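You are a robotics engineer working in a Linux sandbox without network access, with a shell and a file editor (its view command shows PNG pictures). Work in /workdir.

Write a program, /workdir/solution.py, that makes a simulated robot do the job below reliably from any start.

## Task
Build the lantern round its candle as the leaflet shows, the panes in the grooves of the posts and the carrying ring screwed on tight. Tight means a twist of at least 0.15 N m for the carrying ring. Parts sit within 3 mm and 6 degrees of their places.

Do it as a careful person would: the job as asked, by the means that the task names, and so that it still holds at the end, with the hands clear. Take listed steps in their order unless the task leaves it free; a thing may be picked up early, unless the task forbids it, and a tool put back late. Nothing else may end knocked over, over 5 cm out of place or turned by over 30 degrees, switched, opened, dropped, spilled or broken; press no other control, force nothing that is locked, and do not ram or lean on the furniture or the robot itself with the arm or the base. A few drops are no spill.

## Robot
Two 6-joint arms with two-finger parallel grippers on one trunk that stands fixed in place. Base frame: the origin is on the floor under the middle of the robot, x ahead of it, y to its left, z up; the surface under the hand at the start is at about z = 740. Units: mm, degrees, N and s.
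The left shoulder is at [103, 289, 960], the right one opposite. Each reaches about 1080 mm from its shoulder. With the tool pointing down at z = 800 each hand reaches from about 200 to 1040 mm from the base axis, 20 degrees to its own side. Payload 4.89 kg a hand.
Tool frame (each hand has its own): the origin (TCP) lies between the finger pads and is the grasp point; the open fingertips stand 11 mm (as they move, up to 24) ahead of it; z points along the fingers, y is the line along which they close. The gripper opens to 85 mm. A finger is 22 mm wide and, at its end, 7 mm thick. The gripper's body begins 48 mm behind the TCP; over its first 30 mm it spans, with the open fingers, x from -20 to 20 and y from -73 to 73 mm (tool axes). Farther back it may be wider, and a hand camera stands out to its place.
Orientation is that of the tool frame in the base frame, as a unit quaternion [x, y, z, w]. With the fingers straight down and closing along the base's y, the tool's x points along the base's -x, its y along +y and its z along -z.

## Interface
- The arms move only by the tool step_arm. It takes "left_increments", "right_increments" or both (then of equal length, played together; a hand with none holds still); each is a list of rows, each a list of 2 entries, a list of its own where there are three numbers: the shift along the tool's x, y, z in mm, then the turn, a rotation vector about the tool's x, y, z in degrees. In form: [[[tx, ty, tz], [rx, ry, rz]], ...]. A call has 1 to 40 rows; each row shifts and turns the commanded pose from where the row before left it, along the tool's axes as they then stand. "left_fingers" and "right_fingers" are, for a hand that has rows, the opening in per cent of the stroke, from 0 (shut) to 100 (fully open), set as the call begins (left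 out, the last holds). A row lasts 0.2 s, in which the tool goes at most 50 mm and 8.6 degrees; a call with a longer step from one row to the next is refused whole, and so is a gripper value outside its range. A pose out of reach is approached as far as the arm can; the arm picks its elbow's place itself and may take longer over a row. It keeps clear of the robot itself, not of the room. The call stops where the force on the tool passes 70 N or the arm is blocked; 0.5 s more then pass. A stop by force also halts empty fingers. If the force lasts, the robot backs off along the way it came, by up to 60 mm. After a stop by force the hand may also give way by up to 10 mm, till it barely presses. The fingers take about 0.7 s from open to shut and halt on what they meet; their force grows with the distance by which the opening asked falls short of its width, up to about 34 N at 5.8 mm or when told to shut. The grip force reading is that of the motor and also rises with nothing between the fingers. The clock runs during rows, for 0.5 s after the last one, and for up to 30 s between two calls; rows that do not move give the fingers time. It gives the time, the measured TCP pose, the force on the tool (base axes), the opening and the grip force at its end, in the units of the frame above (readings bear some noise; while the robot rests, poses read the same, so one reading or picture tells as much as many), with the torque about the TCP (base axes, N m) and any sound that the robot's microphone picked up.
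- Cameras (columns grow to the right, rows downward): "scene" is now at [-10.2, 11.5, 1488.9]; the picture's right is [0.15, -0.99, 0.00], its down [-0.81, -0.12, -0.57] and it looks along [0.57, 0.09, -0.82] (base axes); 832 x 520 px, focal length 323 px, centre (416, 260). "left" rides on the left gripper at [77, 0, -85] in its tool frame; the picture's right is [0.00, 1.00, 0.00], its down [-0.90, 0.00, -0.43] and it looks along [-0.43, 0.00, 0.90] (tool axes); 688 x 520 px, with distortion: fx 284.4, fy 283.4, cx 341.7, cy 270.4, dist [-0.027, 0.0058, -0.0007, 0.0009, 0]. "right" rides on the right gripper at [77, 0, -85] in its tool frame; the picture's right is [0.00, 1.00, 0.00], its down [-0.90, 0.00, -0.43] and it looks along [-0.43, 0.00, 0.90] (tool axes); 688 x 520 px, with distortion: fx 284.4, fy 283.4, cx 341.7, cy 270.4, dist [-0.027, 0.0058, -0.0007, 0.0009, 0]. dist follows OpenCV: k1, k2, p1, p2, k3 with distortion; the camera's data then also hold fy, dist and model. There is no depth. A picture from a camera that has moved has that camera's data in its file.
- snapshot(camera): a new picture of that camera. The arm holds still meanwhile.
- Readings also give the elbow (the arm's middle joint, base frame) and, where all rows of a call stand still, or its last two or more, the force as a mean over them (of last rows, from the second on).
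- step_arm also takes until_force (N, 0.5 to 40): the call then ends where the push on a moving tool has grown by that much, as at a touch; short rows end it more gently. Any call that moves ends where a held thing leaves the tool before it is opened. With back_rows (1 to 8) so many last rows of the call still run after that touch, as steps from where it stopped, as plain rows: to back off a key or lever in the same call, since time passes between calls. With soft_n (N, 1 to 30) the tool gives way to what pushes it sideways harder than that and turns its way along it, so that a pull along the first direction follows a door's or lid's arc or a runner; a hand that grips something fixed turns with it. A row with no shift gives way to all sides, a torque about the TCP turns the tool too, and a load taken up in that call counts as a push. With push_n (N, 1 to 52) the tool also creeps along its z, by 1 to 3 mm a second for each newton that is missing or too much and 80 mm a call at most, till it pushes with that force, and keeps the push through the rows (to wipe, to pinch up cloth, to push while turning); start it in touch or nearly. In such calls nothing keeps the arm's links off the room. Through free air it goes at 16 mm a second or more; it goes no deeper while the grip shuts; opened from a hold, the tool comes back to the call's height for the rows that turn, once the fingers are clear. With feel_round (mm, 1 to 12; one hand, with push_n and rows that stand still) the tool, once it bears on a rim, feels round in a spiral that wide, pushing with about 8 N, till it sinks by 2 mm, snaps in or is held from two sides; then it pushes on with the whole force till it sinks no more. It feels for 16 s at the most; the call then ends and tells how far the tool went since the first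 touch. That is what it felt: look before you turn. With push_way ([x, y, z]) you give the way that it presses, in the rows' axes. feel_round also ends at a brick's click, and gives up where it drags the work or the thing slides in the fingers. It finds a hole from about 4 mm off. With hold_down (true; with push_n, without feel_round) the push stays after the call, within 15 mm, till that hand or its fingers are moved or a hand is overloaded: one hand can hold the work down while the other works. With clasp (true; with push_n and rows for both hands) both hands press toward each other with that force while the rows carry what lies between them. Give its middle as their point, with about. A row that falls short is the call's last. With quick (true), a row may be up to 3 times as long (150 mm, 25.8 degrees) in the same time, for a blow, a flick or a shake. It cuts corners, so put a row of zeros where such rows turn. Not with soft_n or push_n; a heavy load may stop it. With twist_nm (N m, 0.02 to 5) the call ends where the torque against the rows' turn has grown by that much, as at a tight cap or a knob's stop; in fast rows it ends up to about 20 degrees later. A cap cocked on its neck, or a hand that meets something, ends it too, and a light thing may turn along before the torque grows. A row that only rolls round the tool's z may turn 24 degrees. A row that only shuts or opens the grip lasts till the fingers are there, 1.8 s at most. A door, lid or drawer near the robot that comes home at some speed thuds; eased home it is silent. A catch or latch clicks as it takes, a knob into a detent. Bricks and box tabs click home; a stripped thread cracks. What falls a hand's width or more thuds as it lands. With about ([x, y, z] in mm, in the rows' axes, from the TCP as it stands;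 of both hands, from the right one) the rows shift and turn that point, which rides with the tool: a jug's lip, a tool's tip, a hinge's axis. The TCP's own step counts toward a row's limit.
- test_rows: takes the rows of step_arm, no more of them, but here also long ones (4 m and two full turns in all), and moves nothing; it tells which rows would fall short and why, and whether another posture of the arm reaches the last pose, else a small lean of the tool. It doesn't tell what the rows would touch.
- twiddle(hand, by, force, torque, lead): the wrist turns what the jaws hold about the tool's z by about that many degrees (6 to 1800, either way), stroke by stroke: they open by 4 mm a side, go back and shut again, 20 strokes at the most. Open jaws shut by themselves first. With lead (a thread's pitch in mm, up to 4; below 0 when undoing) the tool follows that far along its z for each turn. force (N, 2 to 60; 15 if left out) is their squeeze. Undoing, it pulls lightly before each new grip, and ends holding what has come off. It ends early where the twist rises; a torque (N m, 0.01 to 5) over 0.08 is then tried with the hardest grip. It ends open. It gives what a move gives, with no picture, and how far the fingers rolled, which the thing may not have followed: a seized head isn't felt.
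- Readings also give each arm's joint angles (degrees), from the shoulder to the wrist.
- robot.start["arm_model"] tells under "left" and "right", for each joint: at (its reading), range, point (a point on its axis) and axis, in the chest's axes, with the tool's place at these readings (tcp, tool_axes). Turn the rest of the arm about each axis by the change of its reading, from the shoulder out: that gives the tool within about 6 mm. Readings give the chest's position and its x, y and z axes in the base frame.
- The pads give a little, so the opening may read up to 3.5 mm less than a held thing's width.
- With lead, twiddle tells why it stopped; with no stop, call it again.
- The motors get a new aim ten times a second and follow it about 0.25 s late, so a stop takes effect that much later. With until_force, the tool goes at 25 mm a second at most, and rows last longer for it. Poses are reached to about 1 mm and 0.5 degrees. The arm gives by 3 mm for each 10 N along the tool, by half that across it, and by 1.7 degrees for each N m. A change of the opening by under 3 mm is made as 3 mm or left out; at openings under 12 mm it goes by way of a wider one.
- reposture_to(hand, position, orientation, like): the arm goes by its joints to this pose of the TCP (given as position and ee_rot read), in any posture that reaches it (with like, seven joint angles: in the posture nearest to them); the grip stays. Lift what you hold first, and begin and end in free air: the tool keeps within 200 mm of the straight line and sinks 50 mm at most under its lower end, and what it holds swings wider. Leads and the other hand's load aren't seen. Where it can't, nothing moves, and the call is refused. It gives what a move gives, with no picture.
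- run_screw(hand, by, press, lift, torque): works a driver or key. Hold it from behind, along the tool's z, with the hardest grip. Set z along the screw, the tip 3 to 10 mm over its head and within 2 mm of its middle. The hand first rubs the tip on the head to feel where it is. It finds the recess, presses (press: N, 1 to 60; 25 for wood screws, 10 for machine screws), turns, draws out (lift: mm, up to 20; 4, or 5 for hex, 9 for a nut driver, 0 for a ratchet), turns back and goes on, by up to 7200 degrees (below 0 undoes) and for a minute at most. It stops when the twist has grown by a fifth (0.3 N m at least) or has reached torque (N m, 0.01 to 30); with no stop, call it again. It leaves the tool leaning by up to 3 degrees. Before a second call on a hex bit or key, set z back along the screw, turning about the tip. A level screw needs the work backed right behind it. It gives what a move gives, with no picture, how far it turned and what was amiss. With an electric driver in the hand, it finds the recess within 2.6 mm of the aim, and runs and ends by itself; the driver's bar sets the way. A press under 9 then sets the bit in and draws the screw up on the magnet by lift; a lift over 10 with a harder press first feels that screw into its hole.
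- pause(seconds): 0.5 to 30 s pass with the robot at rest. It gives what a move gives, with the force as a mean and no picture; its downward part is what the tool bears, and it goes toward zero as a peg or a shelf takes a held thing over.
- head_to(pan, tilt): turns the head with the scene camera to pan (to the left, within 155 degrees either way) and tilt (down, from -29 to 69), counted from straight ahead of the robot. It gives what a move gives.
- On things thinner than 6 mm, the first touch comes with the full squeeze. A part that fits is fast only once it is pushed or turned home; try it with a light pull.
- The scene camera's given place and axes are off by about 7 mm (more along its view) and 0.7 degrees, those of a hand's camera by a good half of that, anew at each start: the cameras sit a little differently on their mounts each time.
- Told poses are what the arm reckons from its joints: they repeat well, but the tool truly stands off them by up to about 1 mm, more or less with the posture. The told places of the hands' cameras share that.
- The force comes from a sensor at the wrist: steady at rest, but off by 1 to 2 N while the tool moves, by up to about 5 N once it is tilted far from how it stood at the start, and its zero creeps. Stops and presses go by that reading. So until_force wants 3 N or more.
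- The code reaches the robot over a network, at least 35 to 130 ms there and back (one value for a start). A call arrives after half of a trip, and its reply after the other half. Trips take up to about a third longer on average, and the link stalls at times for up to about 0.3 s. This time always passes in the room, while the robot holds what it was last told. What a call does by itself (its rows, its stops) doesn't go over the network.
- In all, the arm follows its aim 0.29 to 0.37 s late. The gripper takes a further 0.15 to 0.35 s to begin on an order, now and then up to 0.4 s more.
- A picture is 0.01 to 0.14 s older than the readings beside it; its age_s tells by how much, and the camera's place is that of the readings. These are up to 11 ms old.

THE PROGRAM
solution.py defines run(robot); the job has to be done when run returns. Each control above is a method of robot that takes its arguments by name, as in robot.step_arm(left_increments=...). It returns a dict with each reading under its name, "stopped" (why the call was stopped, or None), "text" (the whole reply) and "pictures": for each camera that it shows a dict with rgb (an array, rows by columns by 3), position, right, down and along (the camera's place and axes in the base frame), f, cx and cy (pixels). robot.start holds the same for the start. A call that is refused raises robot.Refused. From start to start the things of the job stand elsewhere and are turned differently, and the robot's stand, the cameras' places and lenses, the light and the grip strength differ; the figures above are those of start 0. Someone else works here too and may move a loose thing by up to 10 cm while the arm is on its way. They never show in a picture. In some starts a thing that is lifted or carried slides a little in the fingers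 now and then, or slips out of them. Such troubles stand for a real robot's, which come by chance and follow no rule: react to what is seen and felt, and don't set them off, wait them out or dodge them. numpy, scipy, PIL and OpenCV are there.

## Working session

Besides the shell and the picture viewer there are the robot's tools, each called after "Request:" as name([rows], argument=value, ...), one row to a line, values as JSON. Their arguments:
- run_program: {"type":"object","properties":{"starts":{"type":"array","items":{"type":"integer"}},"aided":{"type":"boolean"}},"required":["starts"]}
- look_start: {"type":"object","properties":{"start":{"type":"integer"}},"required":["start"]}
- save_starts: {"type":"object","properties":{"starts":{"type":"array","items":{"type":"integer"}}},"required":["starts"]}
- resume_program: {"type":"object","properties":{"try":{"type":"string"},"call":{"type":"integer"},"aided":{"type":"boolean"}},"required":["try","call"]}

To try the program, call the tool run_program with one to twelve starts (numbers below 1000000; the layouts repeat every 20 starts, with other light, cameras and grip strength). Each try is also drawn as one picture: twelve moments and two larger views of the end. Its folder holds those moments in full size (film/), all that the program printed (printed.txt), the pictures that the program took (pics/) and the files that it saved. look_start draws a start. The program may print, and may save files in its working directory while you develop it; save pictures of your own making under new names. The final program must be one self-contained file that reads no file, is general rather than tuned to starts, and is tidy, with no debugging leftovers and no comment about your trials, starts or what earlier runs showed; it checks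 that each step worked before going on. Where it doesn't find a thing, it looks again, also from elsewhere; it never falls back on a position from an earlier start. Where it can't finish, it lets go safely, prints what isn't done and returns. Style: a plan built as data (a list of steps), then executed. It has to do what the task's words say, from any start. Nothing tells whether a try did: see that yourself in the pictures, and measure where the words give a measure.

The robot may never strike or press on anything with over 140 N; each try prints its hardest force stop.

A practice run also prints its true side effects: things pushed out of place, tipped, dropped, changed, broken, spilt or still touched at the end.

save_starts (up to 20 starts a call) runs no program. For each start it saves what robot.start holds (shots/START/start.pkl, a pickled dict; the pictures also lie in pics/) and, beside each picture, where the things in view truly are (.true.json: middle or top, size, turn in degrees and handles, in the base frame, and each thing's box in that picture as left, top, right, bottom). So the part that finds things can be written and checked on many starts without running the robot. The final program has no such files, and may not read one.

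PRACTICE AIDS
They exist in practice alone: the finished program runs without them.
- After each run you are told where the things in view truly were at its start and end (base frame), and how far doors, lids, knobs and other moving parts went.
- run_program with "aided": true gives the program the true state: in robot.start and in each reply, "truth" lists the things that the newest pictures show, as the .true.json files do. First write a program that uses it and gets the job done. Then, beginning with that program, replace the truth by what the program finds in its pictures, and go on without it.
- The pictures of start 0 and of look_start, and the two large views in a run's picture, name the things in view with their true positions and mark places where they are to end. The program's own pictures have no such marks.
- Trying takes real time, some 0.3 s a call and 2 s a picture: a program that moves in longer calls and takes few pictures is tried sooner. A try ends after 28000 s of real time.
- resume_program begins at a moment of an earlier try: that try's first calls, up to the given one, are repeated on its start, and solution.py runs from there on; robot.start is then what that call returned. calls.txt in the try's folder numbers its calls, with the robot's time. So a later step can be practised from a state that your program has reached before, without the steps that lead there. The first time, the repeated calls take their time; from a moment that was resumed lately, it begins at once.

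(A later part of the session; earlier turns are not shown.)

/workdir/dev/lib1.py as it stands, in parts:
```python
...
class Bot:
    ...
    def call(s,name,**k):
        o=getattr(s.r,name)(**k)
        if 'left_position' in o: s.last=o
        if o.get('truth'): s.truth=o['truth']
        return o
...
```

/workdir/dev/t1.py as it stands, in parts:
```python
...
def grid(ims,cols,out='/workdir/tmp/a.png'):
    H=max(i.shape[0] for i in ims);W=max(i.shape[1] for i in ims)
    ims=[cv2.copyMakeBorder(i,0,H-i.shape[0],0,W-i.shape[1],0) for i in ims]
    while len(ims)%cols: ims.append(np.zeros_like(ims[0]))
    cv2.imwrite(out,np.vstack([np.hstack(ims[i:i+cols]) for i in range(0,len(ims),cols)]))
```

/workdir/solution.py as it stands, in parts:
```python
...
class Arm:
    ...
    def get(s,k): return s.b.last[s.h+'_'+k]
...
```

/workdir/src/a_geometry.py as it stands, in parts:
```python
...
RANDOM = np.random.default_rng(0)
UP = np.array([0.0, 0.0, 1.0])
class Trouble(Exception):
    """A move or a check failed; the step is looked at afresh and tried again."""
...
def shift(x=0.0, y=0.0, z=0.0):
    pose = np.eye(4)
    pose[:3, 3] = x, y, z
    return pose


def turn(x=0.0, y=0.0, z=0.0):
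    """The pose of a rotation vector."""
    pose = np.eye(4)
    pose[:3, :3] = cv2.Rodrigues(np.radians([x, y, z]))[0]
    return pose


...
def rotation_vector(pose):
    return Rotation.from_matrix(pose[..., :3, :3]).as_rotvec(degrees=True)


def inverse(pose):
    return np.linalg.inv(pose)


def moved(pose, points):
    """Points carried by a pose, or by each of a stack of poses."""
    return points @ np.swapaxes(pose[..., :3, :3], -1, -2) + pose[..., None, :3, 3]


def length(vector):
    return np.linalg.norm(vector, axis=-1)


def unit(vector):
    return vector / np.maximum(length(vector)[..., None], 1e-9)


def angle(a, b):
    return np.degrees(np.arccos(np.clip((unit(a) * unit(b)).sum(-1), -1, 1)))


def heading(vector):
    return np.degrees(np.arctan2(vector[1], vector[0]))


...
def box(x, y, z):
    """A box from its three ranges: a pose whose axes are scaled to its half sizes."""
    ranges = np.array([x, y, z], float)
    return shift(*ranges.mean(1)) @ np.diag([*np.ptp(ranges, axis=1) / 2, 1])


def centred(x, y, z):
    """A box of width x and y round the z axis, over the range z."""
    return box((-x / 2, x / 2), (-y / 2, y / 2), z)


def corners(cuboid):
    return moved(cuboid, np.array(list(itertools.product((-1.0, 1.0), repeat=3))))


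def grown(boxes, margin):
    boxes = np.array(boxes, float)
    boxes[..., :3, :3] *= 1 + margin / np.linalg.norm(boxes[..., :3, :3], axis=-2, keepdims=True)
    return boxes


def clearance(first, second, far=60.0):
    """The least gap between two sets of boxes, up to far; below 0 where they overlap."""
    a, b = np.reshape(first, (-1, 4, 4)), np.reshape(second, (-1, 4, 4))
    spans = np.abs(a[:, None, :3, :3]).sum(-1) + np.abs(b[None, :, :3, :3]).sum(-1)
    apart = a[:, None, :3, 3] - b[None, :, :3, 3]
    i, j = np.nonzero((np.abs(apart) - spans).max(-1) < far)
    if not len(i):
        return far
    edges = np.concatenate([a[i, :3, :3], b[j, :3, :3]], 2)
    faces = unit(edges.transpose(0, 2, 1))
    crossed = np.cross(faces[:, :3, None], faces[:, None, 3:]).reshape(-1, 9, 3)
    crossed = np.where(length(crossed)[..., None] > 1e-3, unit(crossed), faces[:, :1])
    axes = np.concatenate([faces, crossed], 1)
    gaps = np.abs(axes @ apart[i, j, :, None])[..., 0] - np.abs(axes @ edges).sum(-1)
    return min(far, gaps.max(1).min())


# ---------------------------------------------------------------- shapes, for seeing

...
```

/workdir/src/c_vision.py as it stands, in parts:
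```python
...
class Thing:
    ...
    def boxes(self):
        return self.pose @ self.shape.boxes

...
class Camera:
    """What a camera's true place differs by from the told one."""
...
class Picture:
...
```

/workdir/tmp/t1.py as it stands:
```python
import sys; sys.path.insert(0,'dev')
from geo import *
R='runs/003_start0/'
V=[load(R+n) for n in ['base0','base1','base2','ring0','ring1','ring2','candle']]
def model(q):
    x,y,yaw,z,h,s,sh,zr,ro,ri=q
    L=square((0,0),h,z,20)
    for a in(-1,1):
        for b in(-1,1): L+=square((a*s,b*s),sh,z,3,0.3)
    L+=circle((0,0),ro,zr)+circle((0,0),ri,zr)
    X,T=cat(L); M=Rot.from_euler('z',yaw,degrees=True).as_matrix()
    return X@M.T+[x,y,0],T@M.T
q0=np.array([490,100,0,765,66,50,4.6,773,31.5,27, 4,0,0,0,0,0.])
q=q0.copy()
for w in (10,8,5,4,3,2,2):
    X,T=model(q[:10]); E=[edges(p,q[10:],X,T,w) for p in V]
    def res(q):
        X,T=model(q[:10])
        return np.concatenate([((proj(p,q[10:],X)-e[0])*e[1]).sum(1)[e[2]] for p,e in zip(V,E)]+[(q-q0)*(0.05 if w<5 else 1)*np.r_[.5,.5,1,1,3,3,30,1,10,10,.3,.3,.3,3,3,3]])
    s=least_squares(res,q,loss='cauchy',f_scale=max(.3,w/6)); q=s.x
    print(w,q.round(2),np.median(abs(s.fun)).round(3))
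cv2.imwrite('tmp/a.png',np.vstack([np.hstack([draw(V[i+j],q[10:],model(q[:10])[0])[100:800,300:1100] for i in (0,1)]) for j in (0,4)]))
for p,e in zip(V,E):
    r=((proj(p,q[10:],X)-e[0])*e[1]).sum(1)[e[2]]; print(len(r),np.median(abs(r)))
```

View /workdir/tmp/a.png

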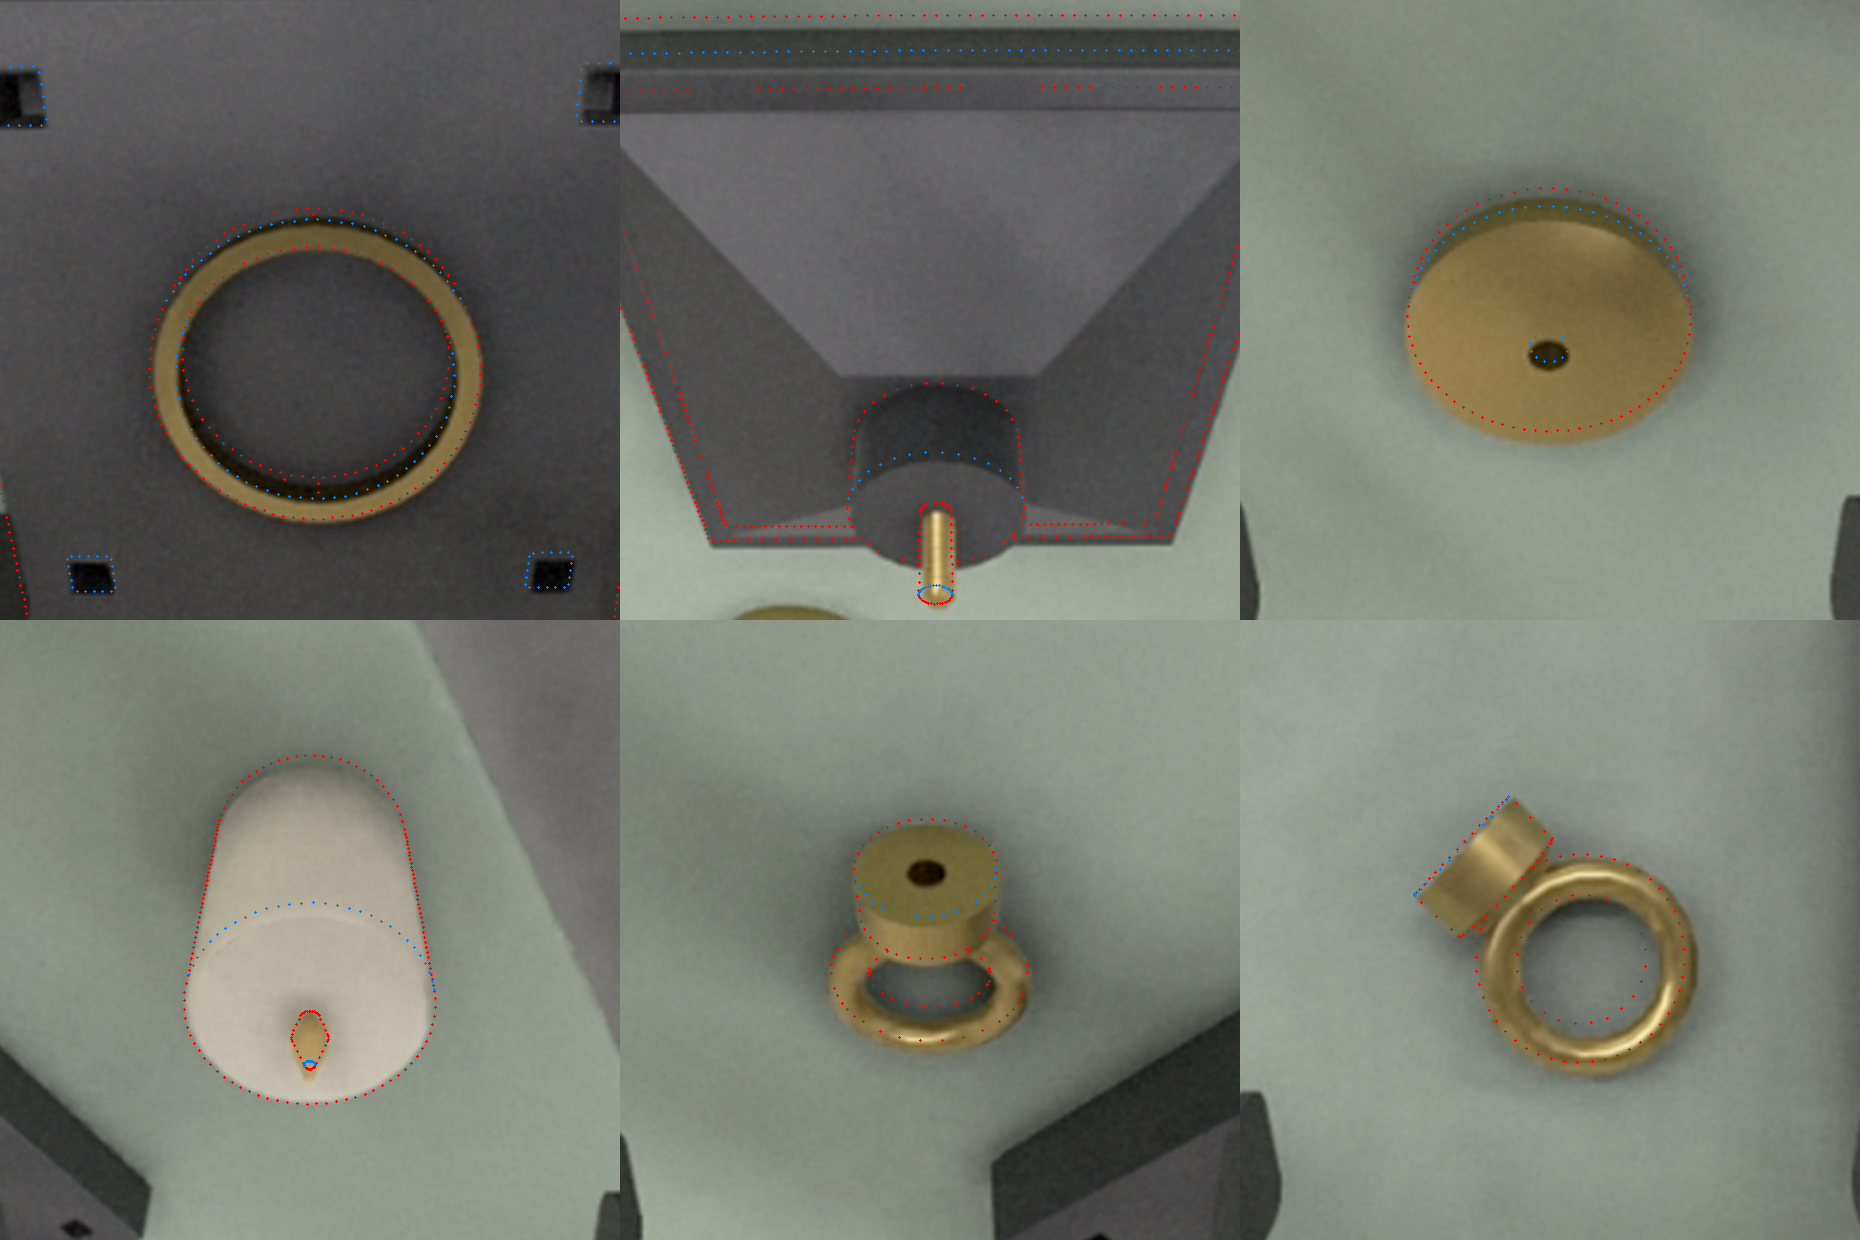

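```bash
cd /workdir; python3 - <<'E'
import re
s=open('src/a_geometry.py').read()
old=s[s.index('def clearance('):s.index('# ---------------------------------------------------------------- shapes')]
new='''def beam(start, end, side, across, thick=None):
    """A box from start to end that is thick along side; each may be a stack."""
    start, end, side = np.broadcast_arrays(start, end, side)
    pose = np.zeros((*start.shape[:-1], 4, 4))
    axes = (side * (thick or across) / 2, np.cross(unit(end - start), side) * across / 2,
            (end - start) / 2, (start + end) / 2)
    pose[..., :3, :], pose[..., 3, 3] = np.stack(axes, -1), 1
    return pose


def clearance(movers, fixed, far=40.0):
    """For each set of boxes in movers the gap to the fixed ones, up to far; below 0 if they meet."""
    a, b = np.reshape(movers, (-1, 4, 4)), np.reshape(fixed, (-1, 4, 4))
    spans = np.abs(a[:, None, :3, :3]).sum(-1) + np.abs(b[None, :, :3, :3]).sum(-1)
    apart = a[:, None, :3, 3] - b[None, :, :3, 3]
    i, j = np.nonzero((np.abs(apart) - spans).max(-1) < far)
    edges = np.concatenate([a[i, :3, :3], b[j, :3, :3]], 2)
    faces = unit(edges.transpose(0, 2, 1))
    crossed = np.cross(faces[:, :3, None], faces[:, None, 3:]).reshape(-1, 9, 3)
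    crossed = np.where(length(crossed)[..., None] > 1e-3, unit(crossed), faces[:, :1])
    axes = np.concatenate([faces, crossed], 1)
    gaps = np.abs(axes @ apart[i, j, :, None])[..., 0] - np.abs(axes @ edges).sum(-1)
    least = np.full(len(a), far)
    np.minimum.at(least, i, gaps.max(1))
    return least.reshape(np.shape(movers)[:-2]).min(-1)


def behind(boxes, eye, points):
    """Which points lie behind or inside one of the boxes, seen from eye."""
    hidden = np.zeros(len(points), bool)
    for back in inverse(np.reshape(boxes, (-1, 4, 4))):
        start = moved(back, eye[None])
        step = moved(back, points) - start + 1e-9
        one, other = (-1 - start) / step, (1 - start) / step
        enters, leaves = np.minimum(one, other).max(1), np.maximum(one, other).min(1)
        hidden |= np.maximum(enters, 0) < np.minimum(leaves, 1)
    return hidden


'''
s=s.replace(old,new); open('src/a_geometry.py','w').write(s)
E
cat > src/d_motion.py <<'E'


# ---------------------------------------------------------------- the arms

STROKE = 85.0
CAMERA = shift(77, 0, -85) @ turn(y=-25.5) @ turn(z=90)
UPPER_ARM, FOREARM, WRIST_OFFSET, WRIST_LINK, HAND_LENGTH = 425.0, 392.2, 134.0, 99.7, 242.0
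STILL = [[0.0, 0.0, 0.0], [0.0, 0.0, 0.0]]


class Slipped(Trouble):
    """The held thing has left the fingers."""


def fingertip(opening):
    """How far the fingertips stand ahead of the TCP."""
    return np.sqrt(57.0 ** 2 - (opening / 2 - 5.5) ** 2) - 33.0


def hand_boxes(opening):
    """The gripper in the tool frame; the last box is its camera."""
    inner, tip = opening / 2, fingertip(opening)
    knuckle = np.array([0, inner + 19, tip - 47])
    pivot = np.array([0, 50 + opening / 12, -66 - opening / 4])
    finger = np.array([box((-11, 11), (inner, inner + 7.5), (tip - 38, tip)),
                       box((-14, 14), (inner + 2, inner + 15), (tip - 52, tip - 29)),
                       beam(knuckle, pivot, np.array([1.0, 0, 0]), 25, 39)])
    return np.array([*finger, *turn(z=180) @ finger, centred(40, 84, (-80, -48)),
                     centred(76, 84, (-145, -72)), box((30, 102), (-23, 23), (-130, -70))])


def swept(start, end, fractions, extra_turns=0):
    """Poses between two tool poses; the roll round the tool may take the long way."""
    relative = inverse(start) @ end
    lean = unit(np.cross(UP, relative[:3, 2])) * angle(UP, relative[:3, 2])
    roll = heading((turn(*-lean) @ relative)[:3, 0]) + 360 * extra_turns
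    poses = np.array([start @ turn(*lean * f) @ turn(z=roll * f) for f in fractions])
    poses[:, :3, 3] = start[:3, 3] + np.outer(fractions, end[:3, 3] - start[:3, 3])
    return poses


def eased(rows):
    """Fractions of a move that takes at least so many rows, gentle at both ends."""
    count = int(np.ceil(rows)) + 2
    paces = np.minimum(3, np.minimum(np.arange(1, count + 1), np.arange(count, 0, -1)))
    return np.cumsum(paces) / paces.sum()


class Arm:
    def __init__(self, bench, name):
        self.bench, self.name, self.camera = bench, name, Camera()
        self.side = 1 if name == 'left' else -1
        model = bench.robot.start['arm_model'][name]
        self.shoulder = np.add(model['point'][0], bench.readings['chest position'])
        self.aim = self.pose
        self.load = self.hold = self.held_width = None

    def reading(self, key):
        return np.array(self.bench.readings[f'{self.name}_{key}'], float)

    @property
    def pose(self):
        pose = shift(*self.reading('position'))
        pose[:3, :3] = Rotation.from_quat(self.reading('ee_rot')).as_matrix()
        return pose

    @property
    def opening(self):
        return float(np.clip(self.reading('opening'), 0, STROKE))

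    @property
    def other(self):
        return next(arm for arm in self.bench.arms if arm is not self)

    def posture(self, poses):
        """For tool poses: whether each is within easy reach, the last joint, the links' boxes."""
        x, z = poses[..., :3, 0], poses[..., :3, 2]
        wrist = poses[..., :3, 3] - HAND_LENGTH * z
        out = wrist - self.shoulder
        radius = np.maximum(length(out[..., :2]), WRIST_OFFSET)
        swing = np.arctan2(out[..., 1], out[..., 0]) + self.side * np.arcsin(WRIST_OFFSET / radius)
        ahead = np.stack([np.cos(swing), np.sin(swing), 0 * swing], -1)
        normal = np.cross(UP, ahead)
        inward = -self.side * normal
        link = unit(np.cross(z, normal))
        bend = wrist - WRIST_LINK * link
        far, high = ((bend - self.shoulder) * ahead).sum(-1), bend[..., 2] - self.shoulder[2]
        fold = np.arccos(np.clip((far ** 2 + high ** 2 - UPPER_ARM ** 2 - FOREARM ** 2)
                                 / (2 * UPPER_ARM * FOREARM), -1, 1))
        lift = np.arctan2(far, high) - np.arctan2(FOREARM * np.sin(fold), UPPER_ARM + FOREARM * np.cos(fold))
        droop = np.degrees(lift + fold - np.arctan2(-link[..., 2], (link * ahead).sum(-1)))
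        roll = np.degrees(np.arctan2((np.cross(x, link) * z).sum(-1), -(x * link).sum(-1)))
        easy = ((radius > 230) & (np.abs(np.degrees(fold) - 85) < 69) & (np.abs(droop - 105) < 115)
                & (np.abs((z * normal).sum(-1)) < 0.94) & (np.abs(roll) < 170))
        elbow = self.shoulder + UPPER_ARM * (np.sin(lift)[..., None] * ahead + np.cos(lift)[..., None] * UP)
        links = [beam(self.shoulder + 138 * inward, elbow + 138 * inward, normal, 120),
                 beam(elbow - 70 * inward, elbow + 210 * inward, ahead, 125),
                 beam(elbow + 7 * inward, bend - 127 * inward, normal, 100),
                 beam(bend - 185 * inward, bend, link, 90),
                 beam(bend - 60 * link, wrist, normal, 86),
                 beam(wrist - 60 * z, wrist + 100 * z, link, 80)]
        return easy, roll, np.stack(links, -3)

    def body(self, poses, opening=None):
        """Boxes round the arm and hand at these tool poses."""
        hand = poses[..., None, :, :] @ hand_boxes(self.opening if opening is None else opening)
        return np.concatenate([self.posture(poses)[2], hand], -3)

    def room(self, poses, opening=None, load=None, ignore=()):
        """The clearance of the arm at each pose, with boxes that it carries; -99 out of reach."""
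        gap = clearance(self.body(poses, opening), self.bench.obstacles(self, ignore))
        if load is not None:
            gap = np.minimum(gap, clearance(poses[..., None, :, :] @ load, self.bench.obstacles(self, ignore)))
        return np.where(self.posture(poses)[0], gap, -99.0)

    # ---- moving

    def follow(self, path, opening=None, rest=0, **guard):
        """Plays tool poses as rows; tells whether the guard ended them."""
        steps = inverse(np.array([self.aim, *path[:-1]])) @ path
        rows = [[step[:3, 3].tolist(), rotation_vector(step).tolist()] for step in steps] + [STILL] * rest
        if opening is not None:
            guard[f'{self.name}_fingers'] = float(np.clip(100 * opening / STROKE, 0, 100))
        guarded = 'until_force' in guard or 'twist_nm' in guard
        begin, stopped = self.aim, None
        while rows and not stopped:
            stopped = self.bench.call('step_arm', **{f'{self.name}_increments': rows[:40]}, **guard)['stopped']
            rows = rows[40:]
        self.aim = self.nearest(begin, path[-1]) if stopped and guarded else path[-1]
        error = inverse(self.aim) @ self.pose
        astray = max(length(error[:3, 3]) / 3, length(rotation_vector(error)) / 1.5)
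        if astray > 1 or (stopped and not guarded):
            self.aim = self.pose
        self.check_load(stopped)
        if stopped and not guarded:
            raise Trouble(f'the {self.name} arm was stopped: {stopped}')
        if astray > 3:
            raise Trouble(f'the {self.name} arm fell short of its aim')
        return bool(stopped)

    def nearest(self, begin, end):
        """Where the aim stays on a straight move that was ended early."""
        way = end[:3, 3] - begin[:3, 3]
        if length(rotation_vector(inverse(begin) @ end)) > 2:
            return self.pose
        done = (self.pose[:3, 3] - begin[:3, 3]) @ way / max(way @ way, 1e-9)
        return swept(begin, end, [done])[0]

    def check_load(self, stopped):
        if self.load is None:
            return
        self.load.pose = self.pose @ self.hold
        if 'left the tool' in (stopped or '') or self.opening < self.held_width - 3:
            lost, self.load, self.aim = self.load, None, self.pose
            raise Slipped(f'the {lost.name} slipped out of the fingers')

    def leg(self, start, end, pace):
        """A straight move at pace mm a row, rolling the way that the last joint allows."""
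        for extra_turns in (0, 1, -1):
            coarse = swept(start, end, np.linspace(0, 1, 9), extra_turns)
            if np.abs(np.diff(self.posture(coarse)[1])).max() < 120:
                break
        turned = length(rotation_vector(inverse(coarse[:-1]) @ coarse[1:])).sum()
        rows = max(length(end[:3, 3] - start[:3, 3]) / pace, turned / 8.0)
        return swept(start, end, eased(rows), extra_turns)

    def line(self, goal, pace=15.0, opening=None, rest=0):
        self.follow(self.leg(self.aim, goal, pace), opening, rest)

    def feel(self, goal, force, pace=3.0):
        """Moves straight toward goal till the push grows by force; tells whether it did."""
        rows = int(length(goal[:3, 3] - self.aim[:3, 3]) / pace) + 1
        return self.follow(swept(self.aim, goal, np.arange(1, rows + 1) / rows), until_force=force)

    def grip(self, opening):
        self.follow(self.aim[None], opening)

    def route(self, goal, opening=None, pace=40.0):
        """The shortest clear way to goal among straight ones with a few corners."""
        start = self.aim
        load = None if self.load is None else self.hold @ self.load.shape.boxes
        opening = max(self.opening, opening or 0)
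        ends = np.array([start, goal])
        snug = np.minimum(self.room(ends, opening, load), 8) - 1
        for corners_ in detours(start, goal):
            path = np.vstack([self.leg(a, b, pace) for a, b in itertools.pairwise([start, *corners_, goal])])
            from_ends = length(path[:, None, :3, 3] - ends[:, :3, 3])
            needed = np.minimum(16, (snug + np.maximum(from_ends - 60, 0) / 6).min(1))
            if all((self.room(poses, opening, load) >= needed[some]).all() for some, poses in strides(path)):
                return path
        raise Trouble(f'the {self.name} arm finds no clear way')

    def travel(self, goal, opening=None):
        self.follow(self.route(goal, opening, 40.0 if self.load is None else 25.0), opening, rest=1)
        if length(self.aim[:3, 3] - goal[:3, 3]) > 0.5:
            self.line(goal, rest=1)


def strides(path):
    """Parts of a path to check: a few poses first, then all, then those half way between."""
    yield slice(2, None, 5), path[2::5]
    yield slice(None), path
    yield slice(1, None), np.array([swept(a, b, [0.5])[0] for a, b in itertools.pairwise(path)])


def detours(start, goal):
    """Lists of corner poses between start and goal, the short and low ones first."""
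    def at_height(pose, z):
        return [shift(z=z - pose[2, 3]) @ pose] if z > pose[2, 3] + 5 else []

    def cost(corners_):
        points = np.array([pose[:3, 3] for pose in (start, *corners_, goal)])
        return length(np.diff(points, axis=0)).sum() + 25 * len(corners_)

    heights = sorted({start[2, 3] + rise for rise in (0, 25, 60, 110, 170, 250, 340)}
                     | {goal[2, 3] + rise for rise in (0, 25, 60, 110)})
    ways = [[]] + [at_height(start, z) + at_height(goal, z) for z in heights]
    for z in RANDOM.choice(heights, 150):
        corner = (start, goal)[RANDOM.integers(2)].copy()
        mix = RANDOM.uniform(-0.1, 1.1)
        corner[:2, 3] = mix * start[:2, 3] + (1 - mix) * goal[:2, 3] + RANDOM.normal(0, 80, 2)
        corner[2, 3] = z
        ways.append(at_height(start, z) + [corner] + at_height(goal, z))
    return sorted(ways, key=cost)
E
cat > dev/t3.py <<'E'
exec(open('/workdir/dev/t1.py').read()); exec(open('/workdir/src/d_motion.py').read())
class Rb: pass
class B:
    def __init__(s,start,last=None):
        s.robot=Rb(); s.robot.start=start; s.readings=last or start; s.arms=[Arm(s,'left'),Arm(s,'right')]
def wire(P,boxes,s=1.3,g=0.6):
    im=cv2.resize((255*(P.raw[...,::-1]/255.)**g).astype(np.uint8),None,fx=s,fy=s,interpolation=cv2.INTER_CUBIC)
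    H,W=P.raw.shape[:2]; uv=np.stack(np.meshgrid(np.arange(W),np.arange(H)),-1).reshape(-1,2).astype(float)
    flat=cv2.undistortPoints(((uv-P.centre)/P.focal)[:,None],np.eye(3),P.lens)[:,0]
    pts=P.eye+3000*np.c_[flat,np.ones(len(flat))]@P.pose[:3,:3].T
    for i,b in enumerate(boxes):
        m=behind(b,P.eye,pts).reshape(H,W).astype(np.uint8)
        for c in cv2.findContours(m,cv2.RETR_LIST,cv2.CHAIN_APPROX_NONE)[0]: cv2.polylines(im,[((c+.5)*s-.5).astype(np.int32)],True,[(0,0,255),(0,200,0),(255,0,0)][i%3],1)
    return im
if __name__=='__main__':
    st=pickle.load(open('shots/7/start.pkl','rb')); b=B(st); ims=[]
    for c in ('scene','left'):
        P=Picture(st['pictures'][c],Camera()); P.raw=st['pictures'][c]['rgb']
        ims.append(wire(P,np.vstack([a.body(a.pose)[:-1 if a.name==c else None] for a in b.arms]),1.1))
    print(inverse(b.arms[0].pose)@P.pose, CAMERA)
    for a in b.arms: print(a.posture(a.pose)[:2], st[a.name+'_joint angles'])
    for n,c in (('008_start1/n0b','left'),('008_start1/n1s','right')):
        P=load('runs/'+n,Camera()); b=B(st,P.last)
        ims.append(wire(P,np.vstack([a.body(a.pose)[:-1 if a.name==c else None] for a in b.arms]),1.3))
    grid(ims,2)
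E
python3 dev/t3.py
```

```text
[[ -0.    -0.9   -0.43  75.53]
 [  1.     0.    -0.    -0.5 ]
 [  0.    -0.43   0.9  -84.65]
 [  0.     0.     0.     1.  ]] [[  0.    -0.9   -0.43  77.  ]
 [  1.     0.     0.     0.  ]
 [  0.    -0.43   0.9  -85.  ]
 [  0.     0.     0.     1.  ]]
(np.True_, np.float64(-11.249852075091235)) [11.2, 1.6, 0.0, 94.0, 95.7, 90.0, 11.2]
(np.True_, np.float64(3.7892623622698527)) [3.7, -5.2, 0.0, 105.1, 100.0, 90.0, 3.8]
```

View /workdir/tmp/a.png

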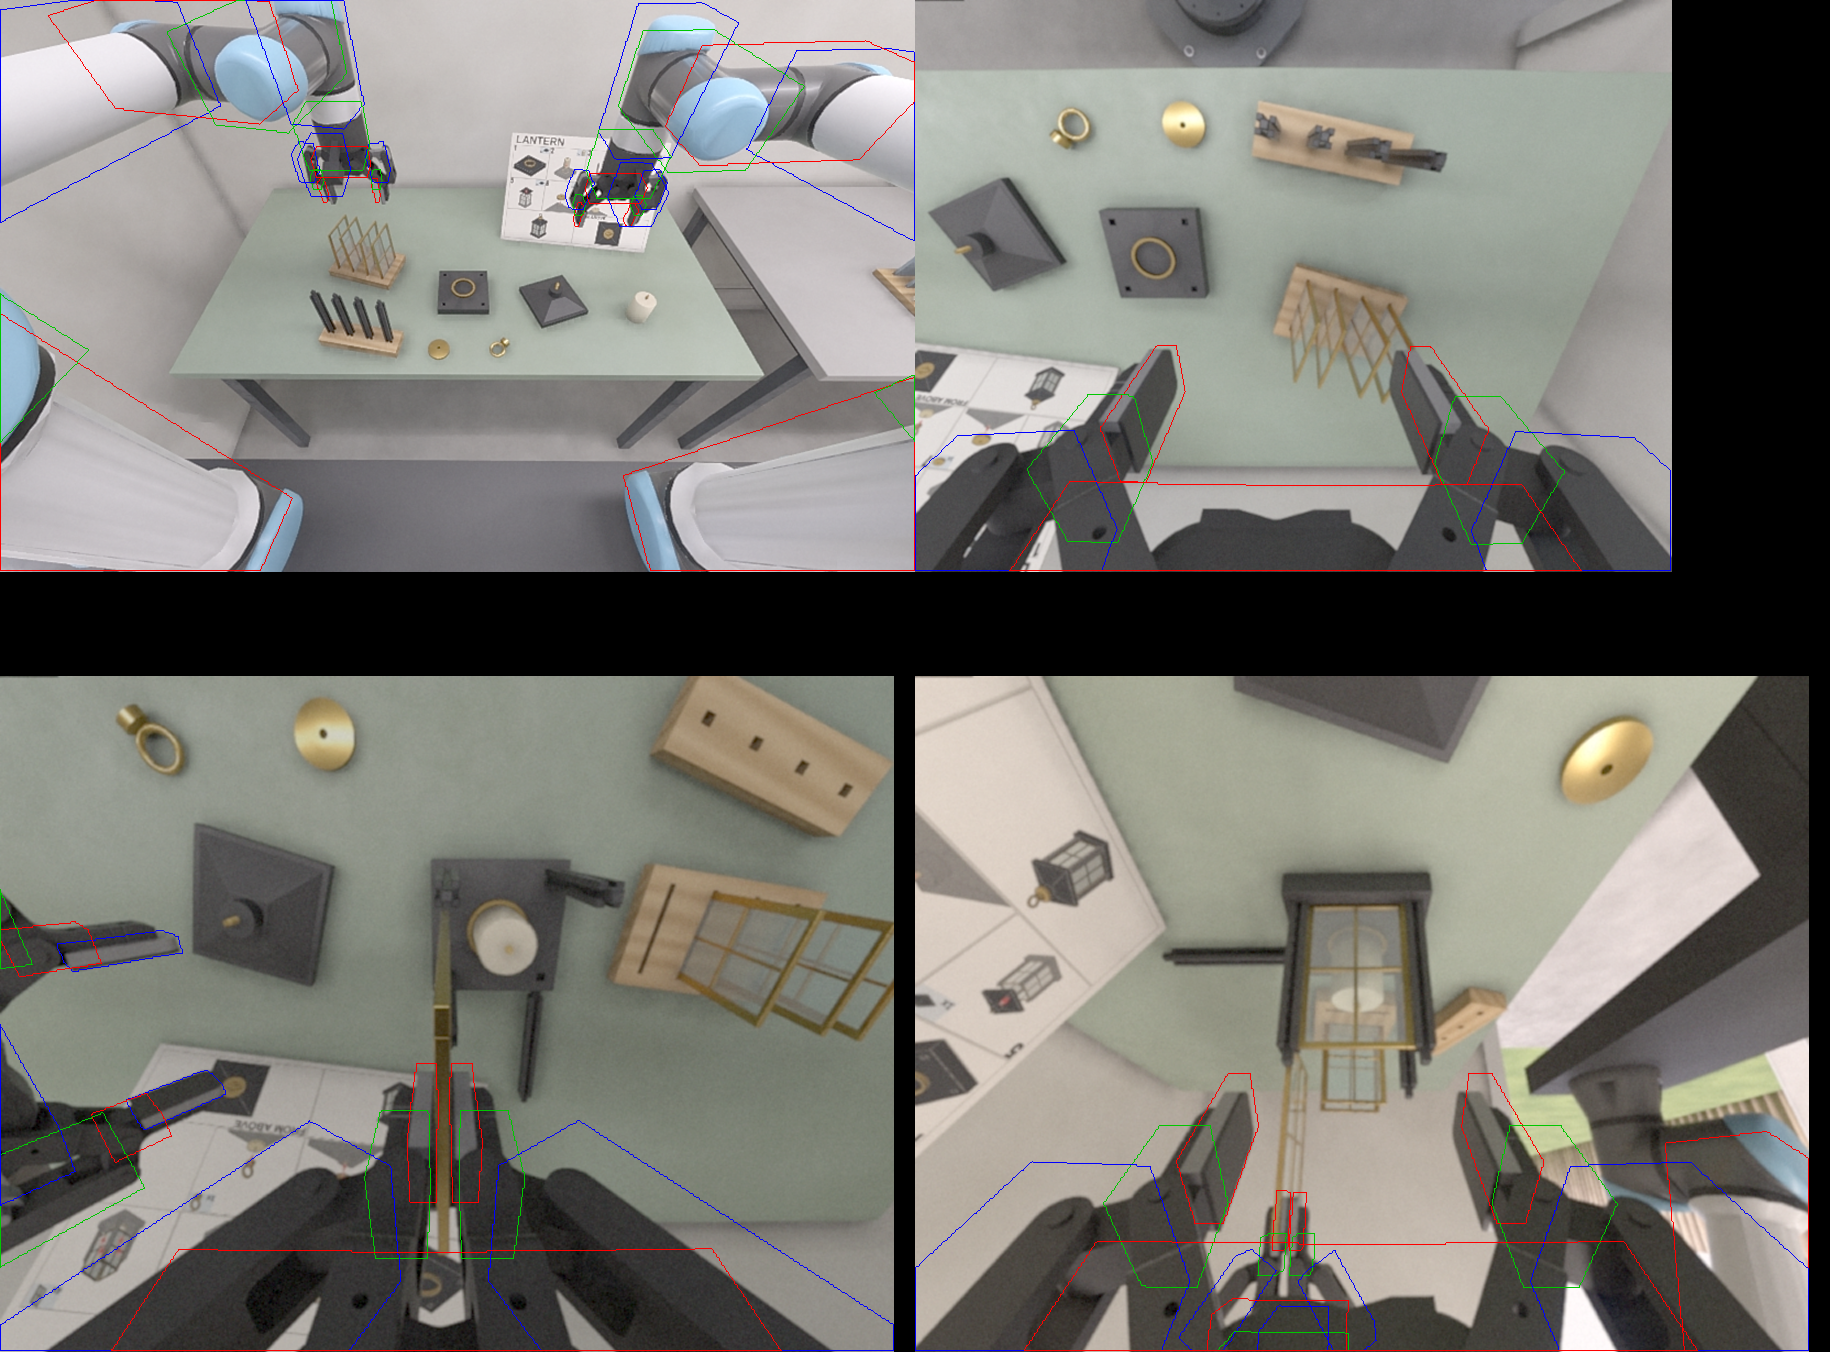

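```bash
cd /workdir; sed -i 's/centred(40, 84, (-80, -48))/centred(40, 84, (-80, -54))/' src/d_motion.py
cat > dev/bench0.py <<'E'
import pickle,time
np.set_printoptions(suppress=True,precision=2,linewidth=200)
TRUTH={'battery candle':('candle',CANDLE,44.5),'corner post':('post',POST,82),'framed pane':('pane',PANE,69.5),'lantern roof':('roof',ROOF,38.5),'vent hood':('hood',HOOD,5.5),'carrying ring':('ring',RING,25),'pane holder':('pane holder',PANE_HOLDER,12),'post holder':('post holder',POST_HOLDER,14),'leaflet':('leaflet',LEAFLET,132.5),'lantern base':('base',BASE,17)}
def from_truth(t):
    n,sh,h=TRUTH[t['name']]; R=turn(z=t['yaw'])
    if n in('pane holder','leaflet'): R=turn(z=t['yaw']+90)
    if n=='ring' and t['tilt']>80: R=turn(z=t['yaw']-90)@turn(y=t['tilt'])@turn(z=90)
    p=shift(*t['centre'])@R@shift(z=-h)
    if t['tilt']==0 and abs(t['foot_top_z'][0]-740)<.6: p[2,3]=740
    return Thing(n,sh,p)
class Bench:
    def __init__(s,robot):
        s.robot=robot; s.readings=robot.start; s.arms=[Arm(s,'left'),Arm(s,'right')]; s.things=[from_truth(t) for t in robot.start['truth']]; s.n=0
    def call(s,name,**k):
        o=getattr(s.robot,name)(**k)
        if 'left_position' in o: s.readings=o
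        return o
    def obstacles(s,arm,ignore=()):
        return np.vstack([[box((200,1500),(-1500,1500),(600,740))],grown(arm.other.body(arm.other.pose),10)]+[t.boxes for t in s.things if t is not arm.load and t not in ignore])
    def snap(s,c,name):
        o=s.call('snapshot',camera=c); p=o['pictures'][c]
        pickle.dump((p,{k:v for k,v in s.readings.items() if k!='pictures'},o.get('truth')),open(name+'.pkl','wb'))
E
cat > dev/e13.py <<'E'
def view(target,dist,yaw,tilt):
    R=turn(z=yaw)@DOWN@turn(y=-tilt)
    return shift(*target)@R@turn(y=-15)@shift(z=-dist)@turn(y=15)@shift(-77,0,85)
def run(robot):
    b=Bench(robot); L,R=b.arms
    T=lambda n:[t for t in b.things if t.name==n]
    park={a:shift(400,520*a.side,1120)@DOWN for a in b.arms}
    for a in b.arms: a.travel(park[a])
    b.call('head_to',pan=0,tilt=55); b.snap('scene','scene')
    for a,names in ((L,['base','post holder','pane holder']),(R,['base','candle','roof','hood','ring','leaflet'])):
        for n in names:
            t=T(n)[0]; c=t.middle+([0,0,90] if 'holder' in n else 0); d={'base':190,'roof':200,'post holder':230,'pane holder':230,'leaflet':400}.get(n,160)
            V=[(0,0),(-90,0),(-90,30),(0,35),(90,30),(90,0),(140,-20)] if n=='base' else [(0,30),(-30,40)] if n=='leaflet' else [(-80,0),(-60,40),(20,50),(100,30)]
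            for k,(y,tl) in enumerate(V):
                for dd in (0,30,60,100):
                    g=view(c,d+dd,y,tl)
                    if a.room(g)>12: break
                else: print('no',n,k); continue
                t0=time.process_time()
                try: a.travel(g)
                except Trouble as e: print(n,k,e); continue
                e=inverse(g)@a.pose
                print(a.name,n,k,dd,e[:3,3],rotation_vector(e),round(time.process_time()-t0,2),b.readings['time_s'])
                b.snap(a.name,f"{a.name[0]}_{n.replace(' ','')}{k}")
        a.travel(park[a])
    L.travel(shift(500,100,1000)@DOWN)
    for d in [(.3,0,0)]*6+[(-.3,0,0)]*8+[(0,.3,0)]*6+[(0,-.3,0)]*8+[(0,0,-5),(0,0,-5),(0,0,5),(0,0,-5)]:
        L.follow((shift(*d)@L.aim)[None]); print(d,L.pose[:3,3]-L.aim[:3,3],rotation_vector(L.pose@inverse(L.aim)),moved(L.pose,np.array([[0,0,130.]]))[0]-moved(L.aim,np.array([[0,0,130.]]))[0])
E
cat src/{a_geometry,b_models,c_vision,d_motion}.py dev/bench0.py dev/e13.py > solution.py
```

```text
(no output)
```

Request:
run_program(starts=[2,3], aided=true)

```text
start 2: the program ran to its end; ended at 198 s after 111 calls; force stops 0; side effects: none; picture: runs/016_start2/film.png
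truly, at the start (base frame, mm): battery candle middle [363.0, 15.0, 784.0], turned -121.0 degrees; corner post middle [339.0, 296.0, 838.0], turned -65.0 degrees; corner post middle [360.0, 252.0, 838.0], turned -65.0 degrees; corner post middle [380.0, 209.0, 838.0], turned -65.0 degrees; corner post middle [400.0, 165.0, 838.0], turned -65.0 degrees; framed pane middle [581.0, 297.0, 818.0], turned -17.0 degrees; framed pane middle [570.0, 261.0, 818.0], turned -17.0 degrees; framed pane middle [556.0, 213.0, 818.0], turned -17.0 degrees; framed pane middle [544.0, 177.0, 818.0], turned -17.0 degrees; lantern roof middle [417.0, -413.0, 778.0], turned 92.0 degrees; vent hood middle [515.0, -228.0, 745.0], turned 6.0 degrees; carrying ring middle [390.0, -132.0, 748.0], turned -81.0 degrees; pane holder middle [563.0, 237.0, 752.0], turned -107.0 degrees; leaflet middle [754.0, -221.0, 873.0], turned -109.0 degrees; post holder middle [370.0, 230.0, 754.0], turned -65.0 degrees; lantern base middle [490.0, 0.0, 757.0], turned -90.0 degrees
truly, at the end (base frame, mm): battery candle middle [363.0, 15.0, 784.0], turned -121.0 degrees; corner post middle [339.0, 296.0, 838.0], turned -65.0 degrees; corner post middle [360.0, 252.0, 838.0], turned -65.0 degrees; corner post middle [380.0, 209.0, 838.0], turned -65.0 degrees; corner post middle [400.0, 165.0, 838.0], turned -65.0 degrees; framed pane middle [581.0, 297.0, 818.0], turned -17.0 degrees; framed pane middle [570.0, 261.0, 818.0], turned -17.0 degrees; framed pane middle [556.0, 213.0, 818.0], turned -17.0 degrees; framed pane middle [544.0, 177.0, 818.0], turned -17.0 degrees; lantern roof middle [417.0, -413.0, 778.0], turned 92.0 degrees; vent hood middle [515.0, -228.0, 745.0], turned 6.0 degrees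; carrying ring middle [390.0, -132.0, 748.0], turned -81.0 degrees; lantern base middle [490.0, 0.0, 757.0], turned -90.0 degrees; pane holder middle [563.0, 237.0, 752.0], turned -107.0 degrees; post holder middle [370.0, 230.0, 754.0], turned -65.0 degrees; leaflet middle [754.0, -221.0, 873.0], turned -109.0 degrees
02] 0.03 144.6
right ring 1 30 [ 0.08  1.37 -0.62] [0.35 0.15 0.31] 0.02 147.3
no ring 2
right ring 3 0 [-1.51 -1.53  0.22] [0.08 0.22 0.41] 0.03 153.2
right leaflet 0 0 [-0.38  0.29  0.5 ] [0.17 0.09 0.19] 0.02 157.3
right leaflet 1 0 [-0.4   1.11  1.02] [ 0.   -0.06  0.23] 0.02 159.6
(0.3, 0, 0) [-0.2 -1.2 -0.1] [ 0.23 -0.11 -0.23] [ 0.06 -0.68 -0.1 ]
(0.3, 0, 0) [ 0.6 -1.2  0.1] [ 0.23 -0.   -0.23] [ 0.6  -0.68  0.1 ]
(0.3, 0, 0) [ 0.3 -1.2  0.1] [ 0.23 -0.11 -0.23] [ 0.56 -0.68  0.1 ]
(0.3, 0, 0) [-0.  -1.2  0.1] [ 0.23 -0.11 -0.23] [ 0.26 -0.68  0.1 ]
(0.3, 0, 0) [ 0.7 -0.9 -0.1] [ 0.23 -0.   -0.23] [ 0.7  -0.38 -0.1 ]
(0.3, 0, 0) [ 0.3 -0.9  0. ] [ 0.23 -0.11 -0.23] [ 0.56 -0.38  0.  ]
(-0.3, 0, 0) [ 0.6 -0.9  0. ] [ 0.23 -0.11 -0.23] [ 0.86 -0.38  0.  ]
(-0.3, 0, 0) [-0.1 -1.   0.1] [ 0.23 -0.11 -0.23] [ 0.16 -0.48  0.1 ]
(-0.3, 0, 0) [ 0.2 -1.   0.1] [ 0.23 -0.11 -0.23] [ 0.46 -0.48  0.1 ]
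(-0.3, 0, 0) [ 0.5 -1.   0.1] [ 0.23 -0.11 -0.23] [ 0.76 -0.48  0.1 ]
(-0.3, 0, 0) [ 0.8 -1.   0.1] [ 0.23 -0.11 -0.23] [ 1.06 -0.48  0.1 ]
(-0.3, 0, 0) [ 0.2 -1.2  0.2] [ 0.23 -0.11 -0.23] [ 0.46 -0.68  0.2 ]
(-0.3, 0, 0) [ 0.5 -1.2  0.1] [ 0.23 -0.11 -0.23] [ 0.76 -0.68  0.1 ]
(-0.3, 0, 0) [ 0.8 -1.2  0.1] [ 0.23 -0.11 -0.23] [ 1.06 -0.68  0.1 ]
(0, 0.3, 0) [ 0.8 -1.5  0.1] [ 0.23 -0.11 -0.23] [ 1.06 -0.98  0.1 ]
(0, 0.3, 0) [ 0.8 -0.6  0.2] [ 0.11 -0.11 -0.23] [ 1.06 -0.34  0.2 ]
(0, 0.3, 0) [ 0.8 -0.9  0.1] [ 0.23 -0.11 -0.23] [ 1.06 -0.38  0.1 ]
(0, 0.3, 0) [ 0.8 -1.2  0.1] [ 0.23 -0.11 -0.23] [ 1.06 -0.68  0.1 ]
(0, 0.3, 0) [ 0.8 -0.7  0.1] [ 0.11 -0.11 -0.23] [ 1.06 -0.44  0.1 ]
(0, 0.3, 0) [ 0.7 -1.   0. ] [ 0.23 -0.11 -0.23] [ 0.96 -0.48  0.  ]
(0, -0.3, 0) [ 0.7 -0.7  0.1] [ 0.23 -0.11 -0.23] [ 0.96 -0.18  0.1 ]
(0, -0.3, 0) [ 0.7 -0.4  0. ] [ 0.23 -0.11 -0.23] [0.96 0.12 0.  ]
(0, -0.3, 0) [ 0.7 -1.   0. ] [ 0.23 -0.   -0.23] [ 0.7  -0.48  0.  ]
(0, -0.3, 0) [ 0.7 -0.6  0.1] [ 0.23 -0.11 -0.23] [ 0.96 -0.08  0.1 ]
(0, -0.3, 0) [ 0.7 -0.3  0.1] [ 0.23 -0.11 -0.23] [0.96 0.22 0.1 ]
(0, -0.3, 0) [ 0.7 -1.2  0.1] [ 0.23 -0.   -0.23] [ 0.7  -0.68  0.1 ]
(0, -0.3, 0) [ 0.7 -0.9  0.1] [ 0.23 -0.11 -0.23] [ 0.96 -0.38  0.1 ]
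(0, -0.3, 0) [ 0.7 -0.6  0.1] [ 0.23 -0.11 -0.23] [ 0.96 -0.08  0.1 ]
(0, 0, -5) [ 0.4 -0.6  0.1] [ 0.23 -0.   -0.23] [ 0.4  -0.08  0.1 ]
(0, 0, -5) [ 0.7 -0.7 -0.3] [ 0.23 -0.   -0.23] [ 0.7  -0.18 -0.3 ]
(0, 0, 5) [ 0.8 -0.7  0.1] [ 0.23 -0.11 -0.23] [ 1.06 -0.18  0.1 ]
(0, 0, -5) [-0.2 -0.7 -0.4] [ 0.23 -0.   -0.23] [-0.2  -0.18 -0.4 ]

start 3: the program ran to its end; ended at 195 s after 115 calls; force stops 0; side effects: none; picture: runs/016_start3/film.png
truly, at the start (base frame, mm): battery candle middle [703.0, -157.0, 784.0], turned -94.0 degrees; corner post middle [457.0, 228.0, 838.0], turned -77.0 degrees; corner post middle [468.0, 182.0, 838.0], turned -77.0 degrees; corner post middle [479.0, 135.0, 838.0], turned -77.0 degrees; corner post middle [490.0, 88.0, 838.0], turned -77.0 degrees; framed pane middle [628.0, 234.0, 818.0], turned -8.0 degrees; framed pane middle [623.0, 196.0, 818.0], turned -8.0 degrees; framed pane middle [616.0, 147.0, 818.0], turned -8.0 degrees; framed pane middle [611.0, 109.0, 818.0], turned -8.0 degrees; lantern roof middle [564.0, -493.0, 778.0], turned 30.0 degrees; vent hood middle [421.0, -127.0, 745.0], turned 133.0 degrees; carrying ring middle [456.0, -302.0, 748.0], turned 54.0 degrees; pane holder middle [620.0, 172.0, 752.0], turned -98.0 degrees; post holder middle [473.0, 158.0, 754.0], turned -77.0 degrees; lantern base middle [590.0, -100.0, 757.0], turned -90.0 degrees; leaflet middle [897.0, -408.0, 873.0], turned -99.0 degrees
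truly, at the end (base frame, mm): battery candle middle [703.0, -157.0, 784.0], turned -94.0 degrees; corner post middle [457.0, 228.0, 838.0], turned -77.0 degrees; corner post middle [468.0, 182.0, 838.0], turned -77.0 degrees; corner post middle [479.0, 135.0, 838.0], turned -77.0 degrees; corner post middle [490.0, 88.0, 838.0], turned -77.0 degrees; framed pane middle [628.0, 234.0, 818.0], turned -8.0 degrees; framed pane middle [623.0, 196.0, 818.0], turned -8.0 degrees; framed pane middle [616.0, 147.0, 818.0], turned -8.0 degrees; framed pane middle [611.0, 109.0, 818.0], turned -8.0 degrees; lantern roof middle [564.0, -493.0, 778.0], turned 30.0 degrees; vent hood middle [421.0, -127.0, 745.0], turned 133.0 degrees; carrying ring middle [456.0, -302.0, 748.0], turned 54.0 degrees; post holder middle [473.0, 158.0, 754.0], turned -77.0 degrees; pane holder middle [620.0, 172.0, 752.0], turned -98.0 degrees; lantern base middle [590.0, -100.0, 757.0], turned -90.0 degrees
1  0.   -0.34] [0.24 0.1  0.34] 0.04 143.4
right ring 1 0 [ 0.69  1.08 -1.14] [ 0.16 -0.04  0.11] 0.02 146.0
no ring 2
right ring 3 0 [-1.56 -0.14  1.17] [ 0.13 -0.11  0.47] 0.03 151.8
right leaflet 0 0 [ 0.78 -0.07  0.53] [0.34 0.09 0.38] 0.02 155.7
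right leaflet 1 0 [ 0.41 -0.    1.38] [ 0.42 -0.02  0.32] 0.02 157.9
(0.3, 0, 0) [-0.1  0.1  0.4] [ 0.23  0.   -0.11] [-0.1   0.62  0.4 ]
(0.3, 0, 0) [-0.4  0.   0.4] [ 0.23  0.   -0.11] [-0.4   0.52  0.4 ]
(0.3, 0, 0) [-0.7  0.   0.4] [ 0.23  0.   -0.11] [-0.7   0.52  0.4 ]
(0.3, 0, 0) [-1.   0.   0.4] [ 0.23  0.   -0.11] [-1.    0.52  0.4 ]
(0.3, 0, 0) [-0.4  0.1  0.3] [ 0.23  0.   -0.11] [-0.4   0.62  0.3 ]
(0.3, 0, 0) [-0.7  0.1  0.3] [ 0.23  0.   -0.11] [-0.7   0.62  0.3 ]
(-0.3, 0, 0) [-0.4  0.1  0.3] [ 0.23  0.   -0.11] [-0.4   0.62  0.3 ]
(-0.3, 0, 0) [-0.1  0.1  0.3] [ 0.23  0.   -0.11] [-0.1   0.62  0.3 ]
(-0.3, 0, 0) [-0.7  0.1  0.3] [ 0.23  0.   -0.11] [-0.7   0.62  0.3 ]
(-0.3, 0, 0) [-0.4  0.1  0.3] [ 0.23  0.   -0.11] [-0.4   0.62  0.3 ]
(-0.3, 0, 0) [-0.1  0.1  0.3] [ 0.23  0.   -0.11] [-0.1   0.62  0.3 ]
(-0.3, 0, 0) [0.2 0.1 0.3] [ 0.23  0.   -0.11] [0.2  0.62 0.3 ]
(-0.3, 0, 0) [-0.4  0.2  0.3] [ 0.23  0.   -0.23] [-0.4   0.72  0.3 ]
(-0.3, 0, 0) [-0.1  0.2  0.3] [ 0.23  0.   -0.11] [-0.1   0.72  0.3 ]
(0, 0.3, 0) [-0.1 -0.1  0.3] [ 0.23  0.   -0.11] [-0.1   0.42  0.3 ]
(0, 0.3, 0) [0.  0.5 0.4] [ 0.23  0.   -0.11] [0.   1.02 0.4 ]
(0, 0.3, 0) [0.  0.2 0.4] [ 0.23  0.   -0.11] [0.   0.72 0.4 ]
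(0, 0.3, 0) [ 0.  -0.1  0.4] [ 0.23  0.   -0.11] [0.   0.42 0.4 ]
(0, 0.3, 0) [-0.1  0.8  0.4] [ 0.23  0.   -0.11] [-0.1   1.32  0.4 ]
(0, 0.3, 0) [-0.1  0.5  0.4] [ 0.23  0.   -0.23] [-0.1   1.02  0.4 ]
(0, -0.3, 0) [-0.1  0.8  0.4] [ 0.23  0.   -0.11] [-0.1   1.32  0.4 ]
(0, -0.3, 0) [-0.1  1.1  0.4] [ 0.23  0.   -0.11] [-0.1   1.62  0.4 ]
(0, -0.3, 0) [-0.1  0.1  0.3] [ 0.23  0.   -0.23] [-0.1   0.62  0.3 ]
(0, -0.3, 0) [0.  0.5 0.2] [ 0.23  0.   -0.11] [0.   1.02 0.2 ]
(0, -0.3, 0) [0.  0.8 0.3] [ 0.23  0.   -0.23] [0.   1.32 0.3 ]
(0, -0.3, 0) [-0.3 -0.1  0.5] [ 0.23  0.   -0.11] [-0.3   0.42  0.5 ]
(0, -0.3, 0) [-0.2  0.2  0.5] [ 0.23  0.   -0.11] [-0.2   0.72  0.5 ]
(0, -0.3, 0) [-0.2  0.5  0.5] [ 0.23  0.   -0.11] [-0.2   1.02  0.5 ]
(0, 0, -5) [-0.1  0.5  1.2] [ 0.23  0.   -0.11] [-0.1   1.02  1.2 ]
(0, 0, -5) [-0.1  0.7  0.8] [ 0.23  0.   -0.11] [-0.1   1.22  0.8 ]
(0, 0, 5) [0.  0.7 1. ] [ 0.11  0.   -0.11] [0.   0.96 1.  ]
(0, 0, -5) [-0.2  0.6  0.8] [ 0.23  0.   -0.23] [-0.2   1.12  0.8 ]
```

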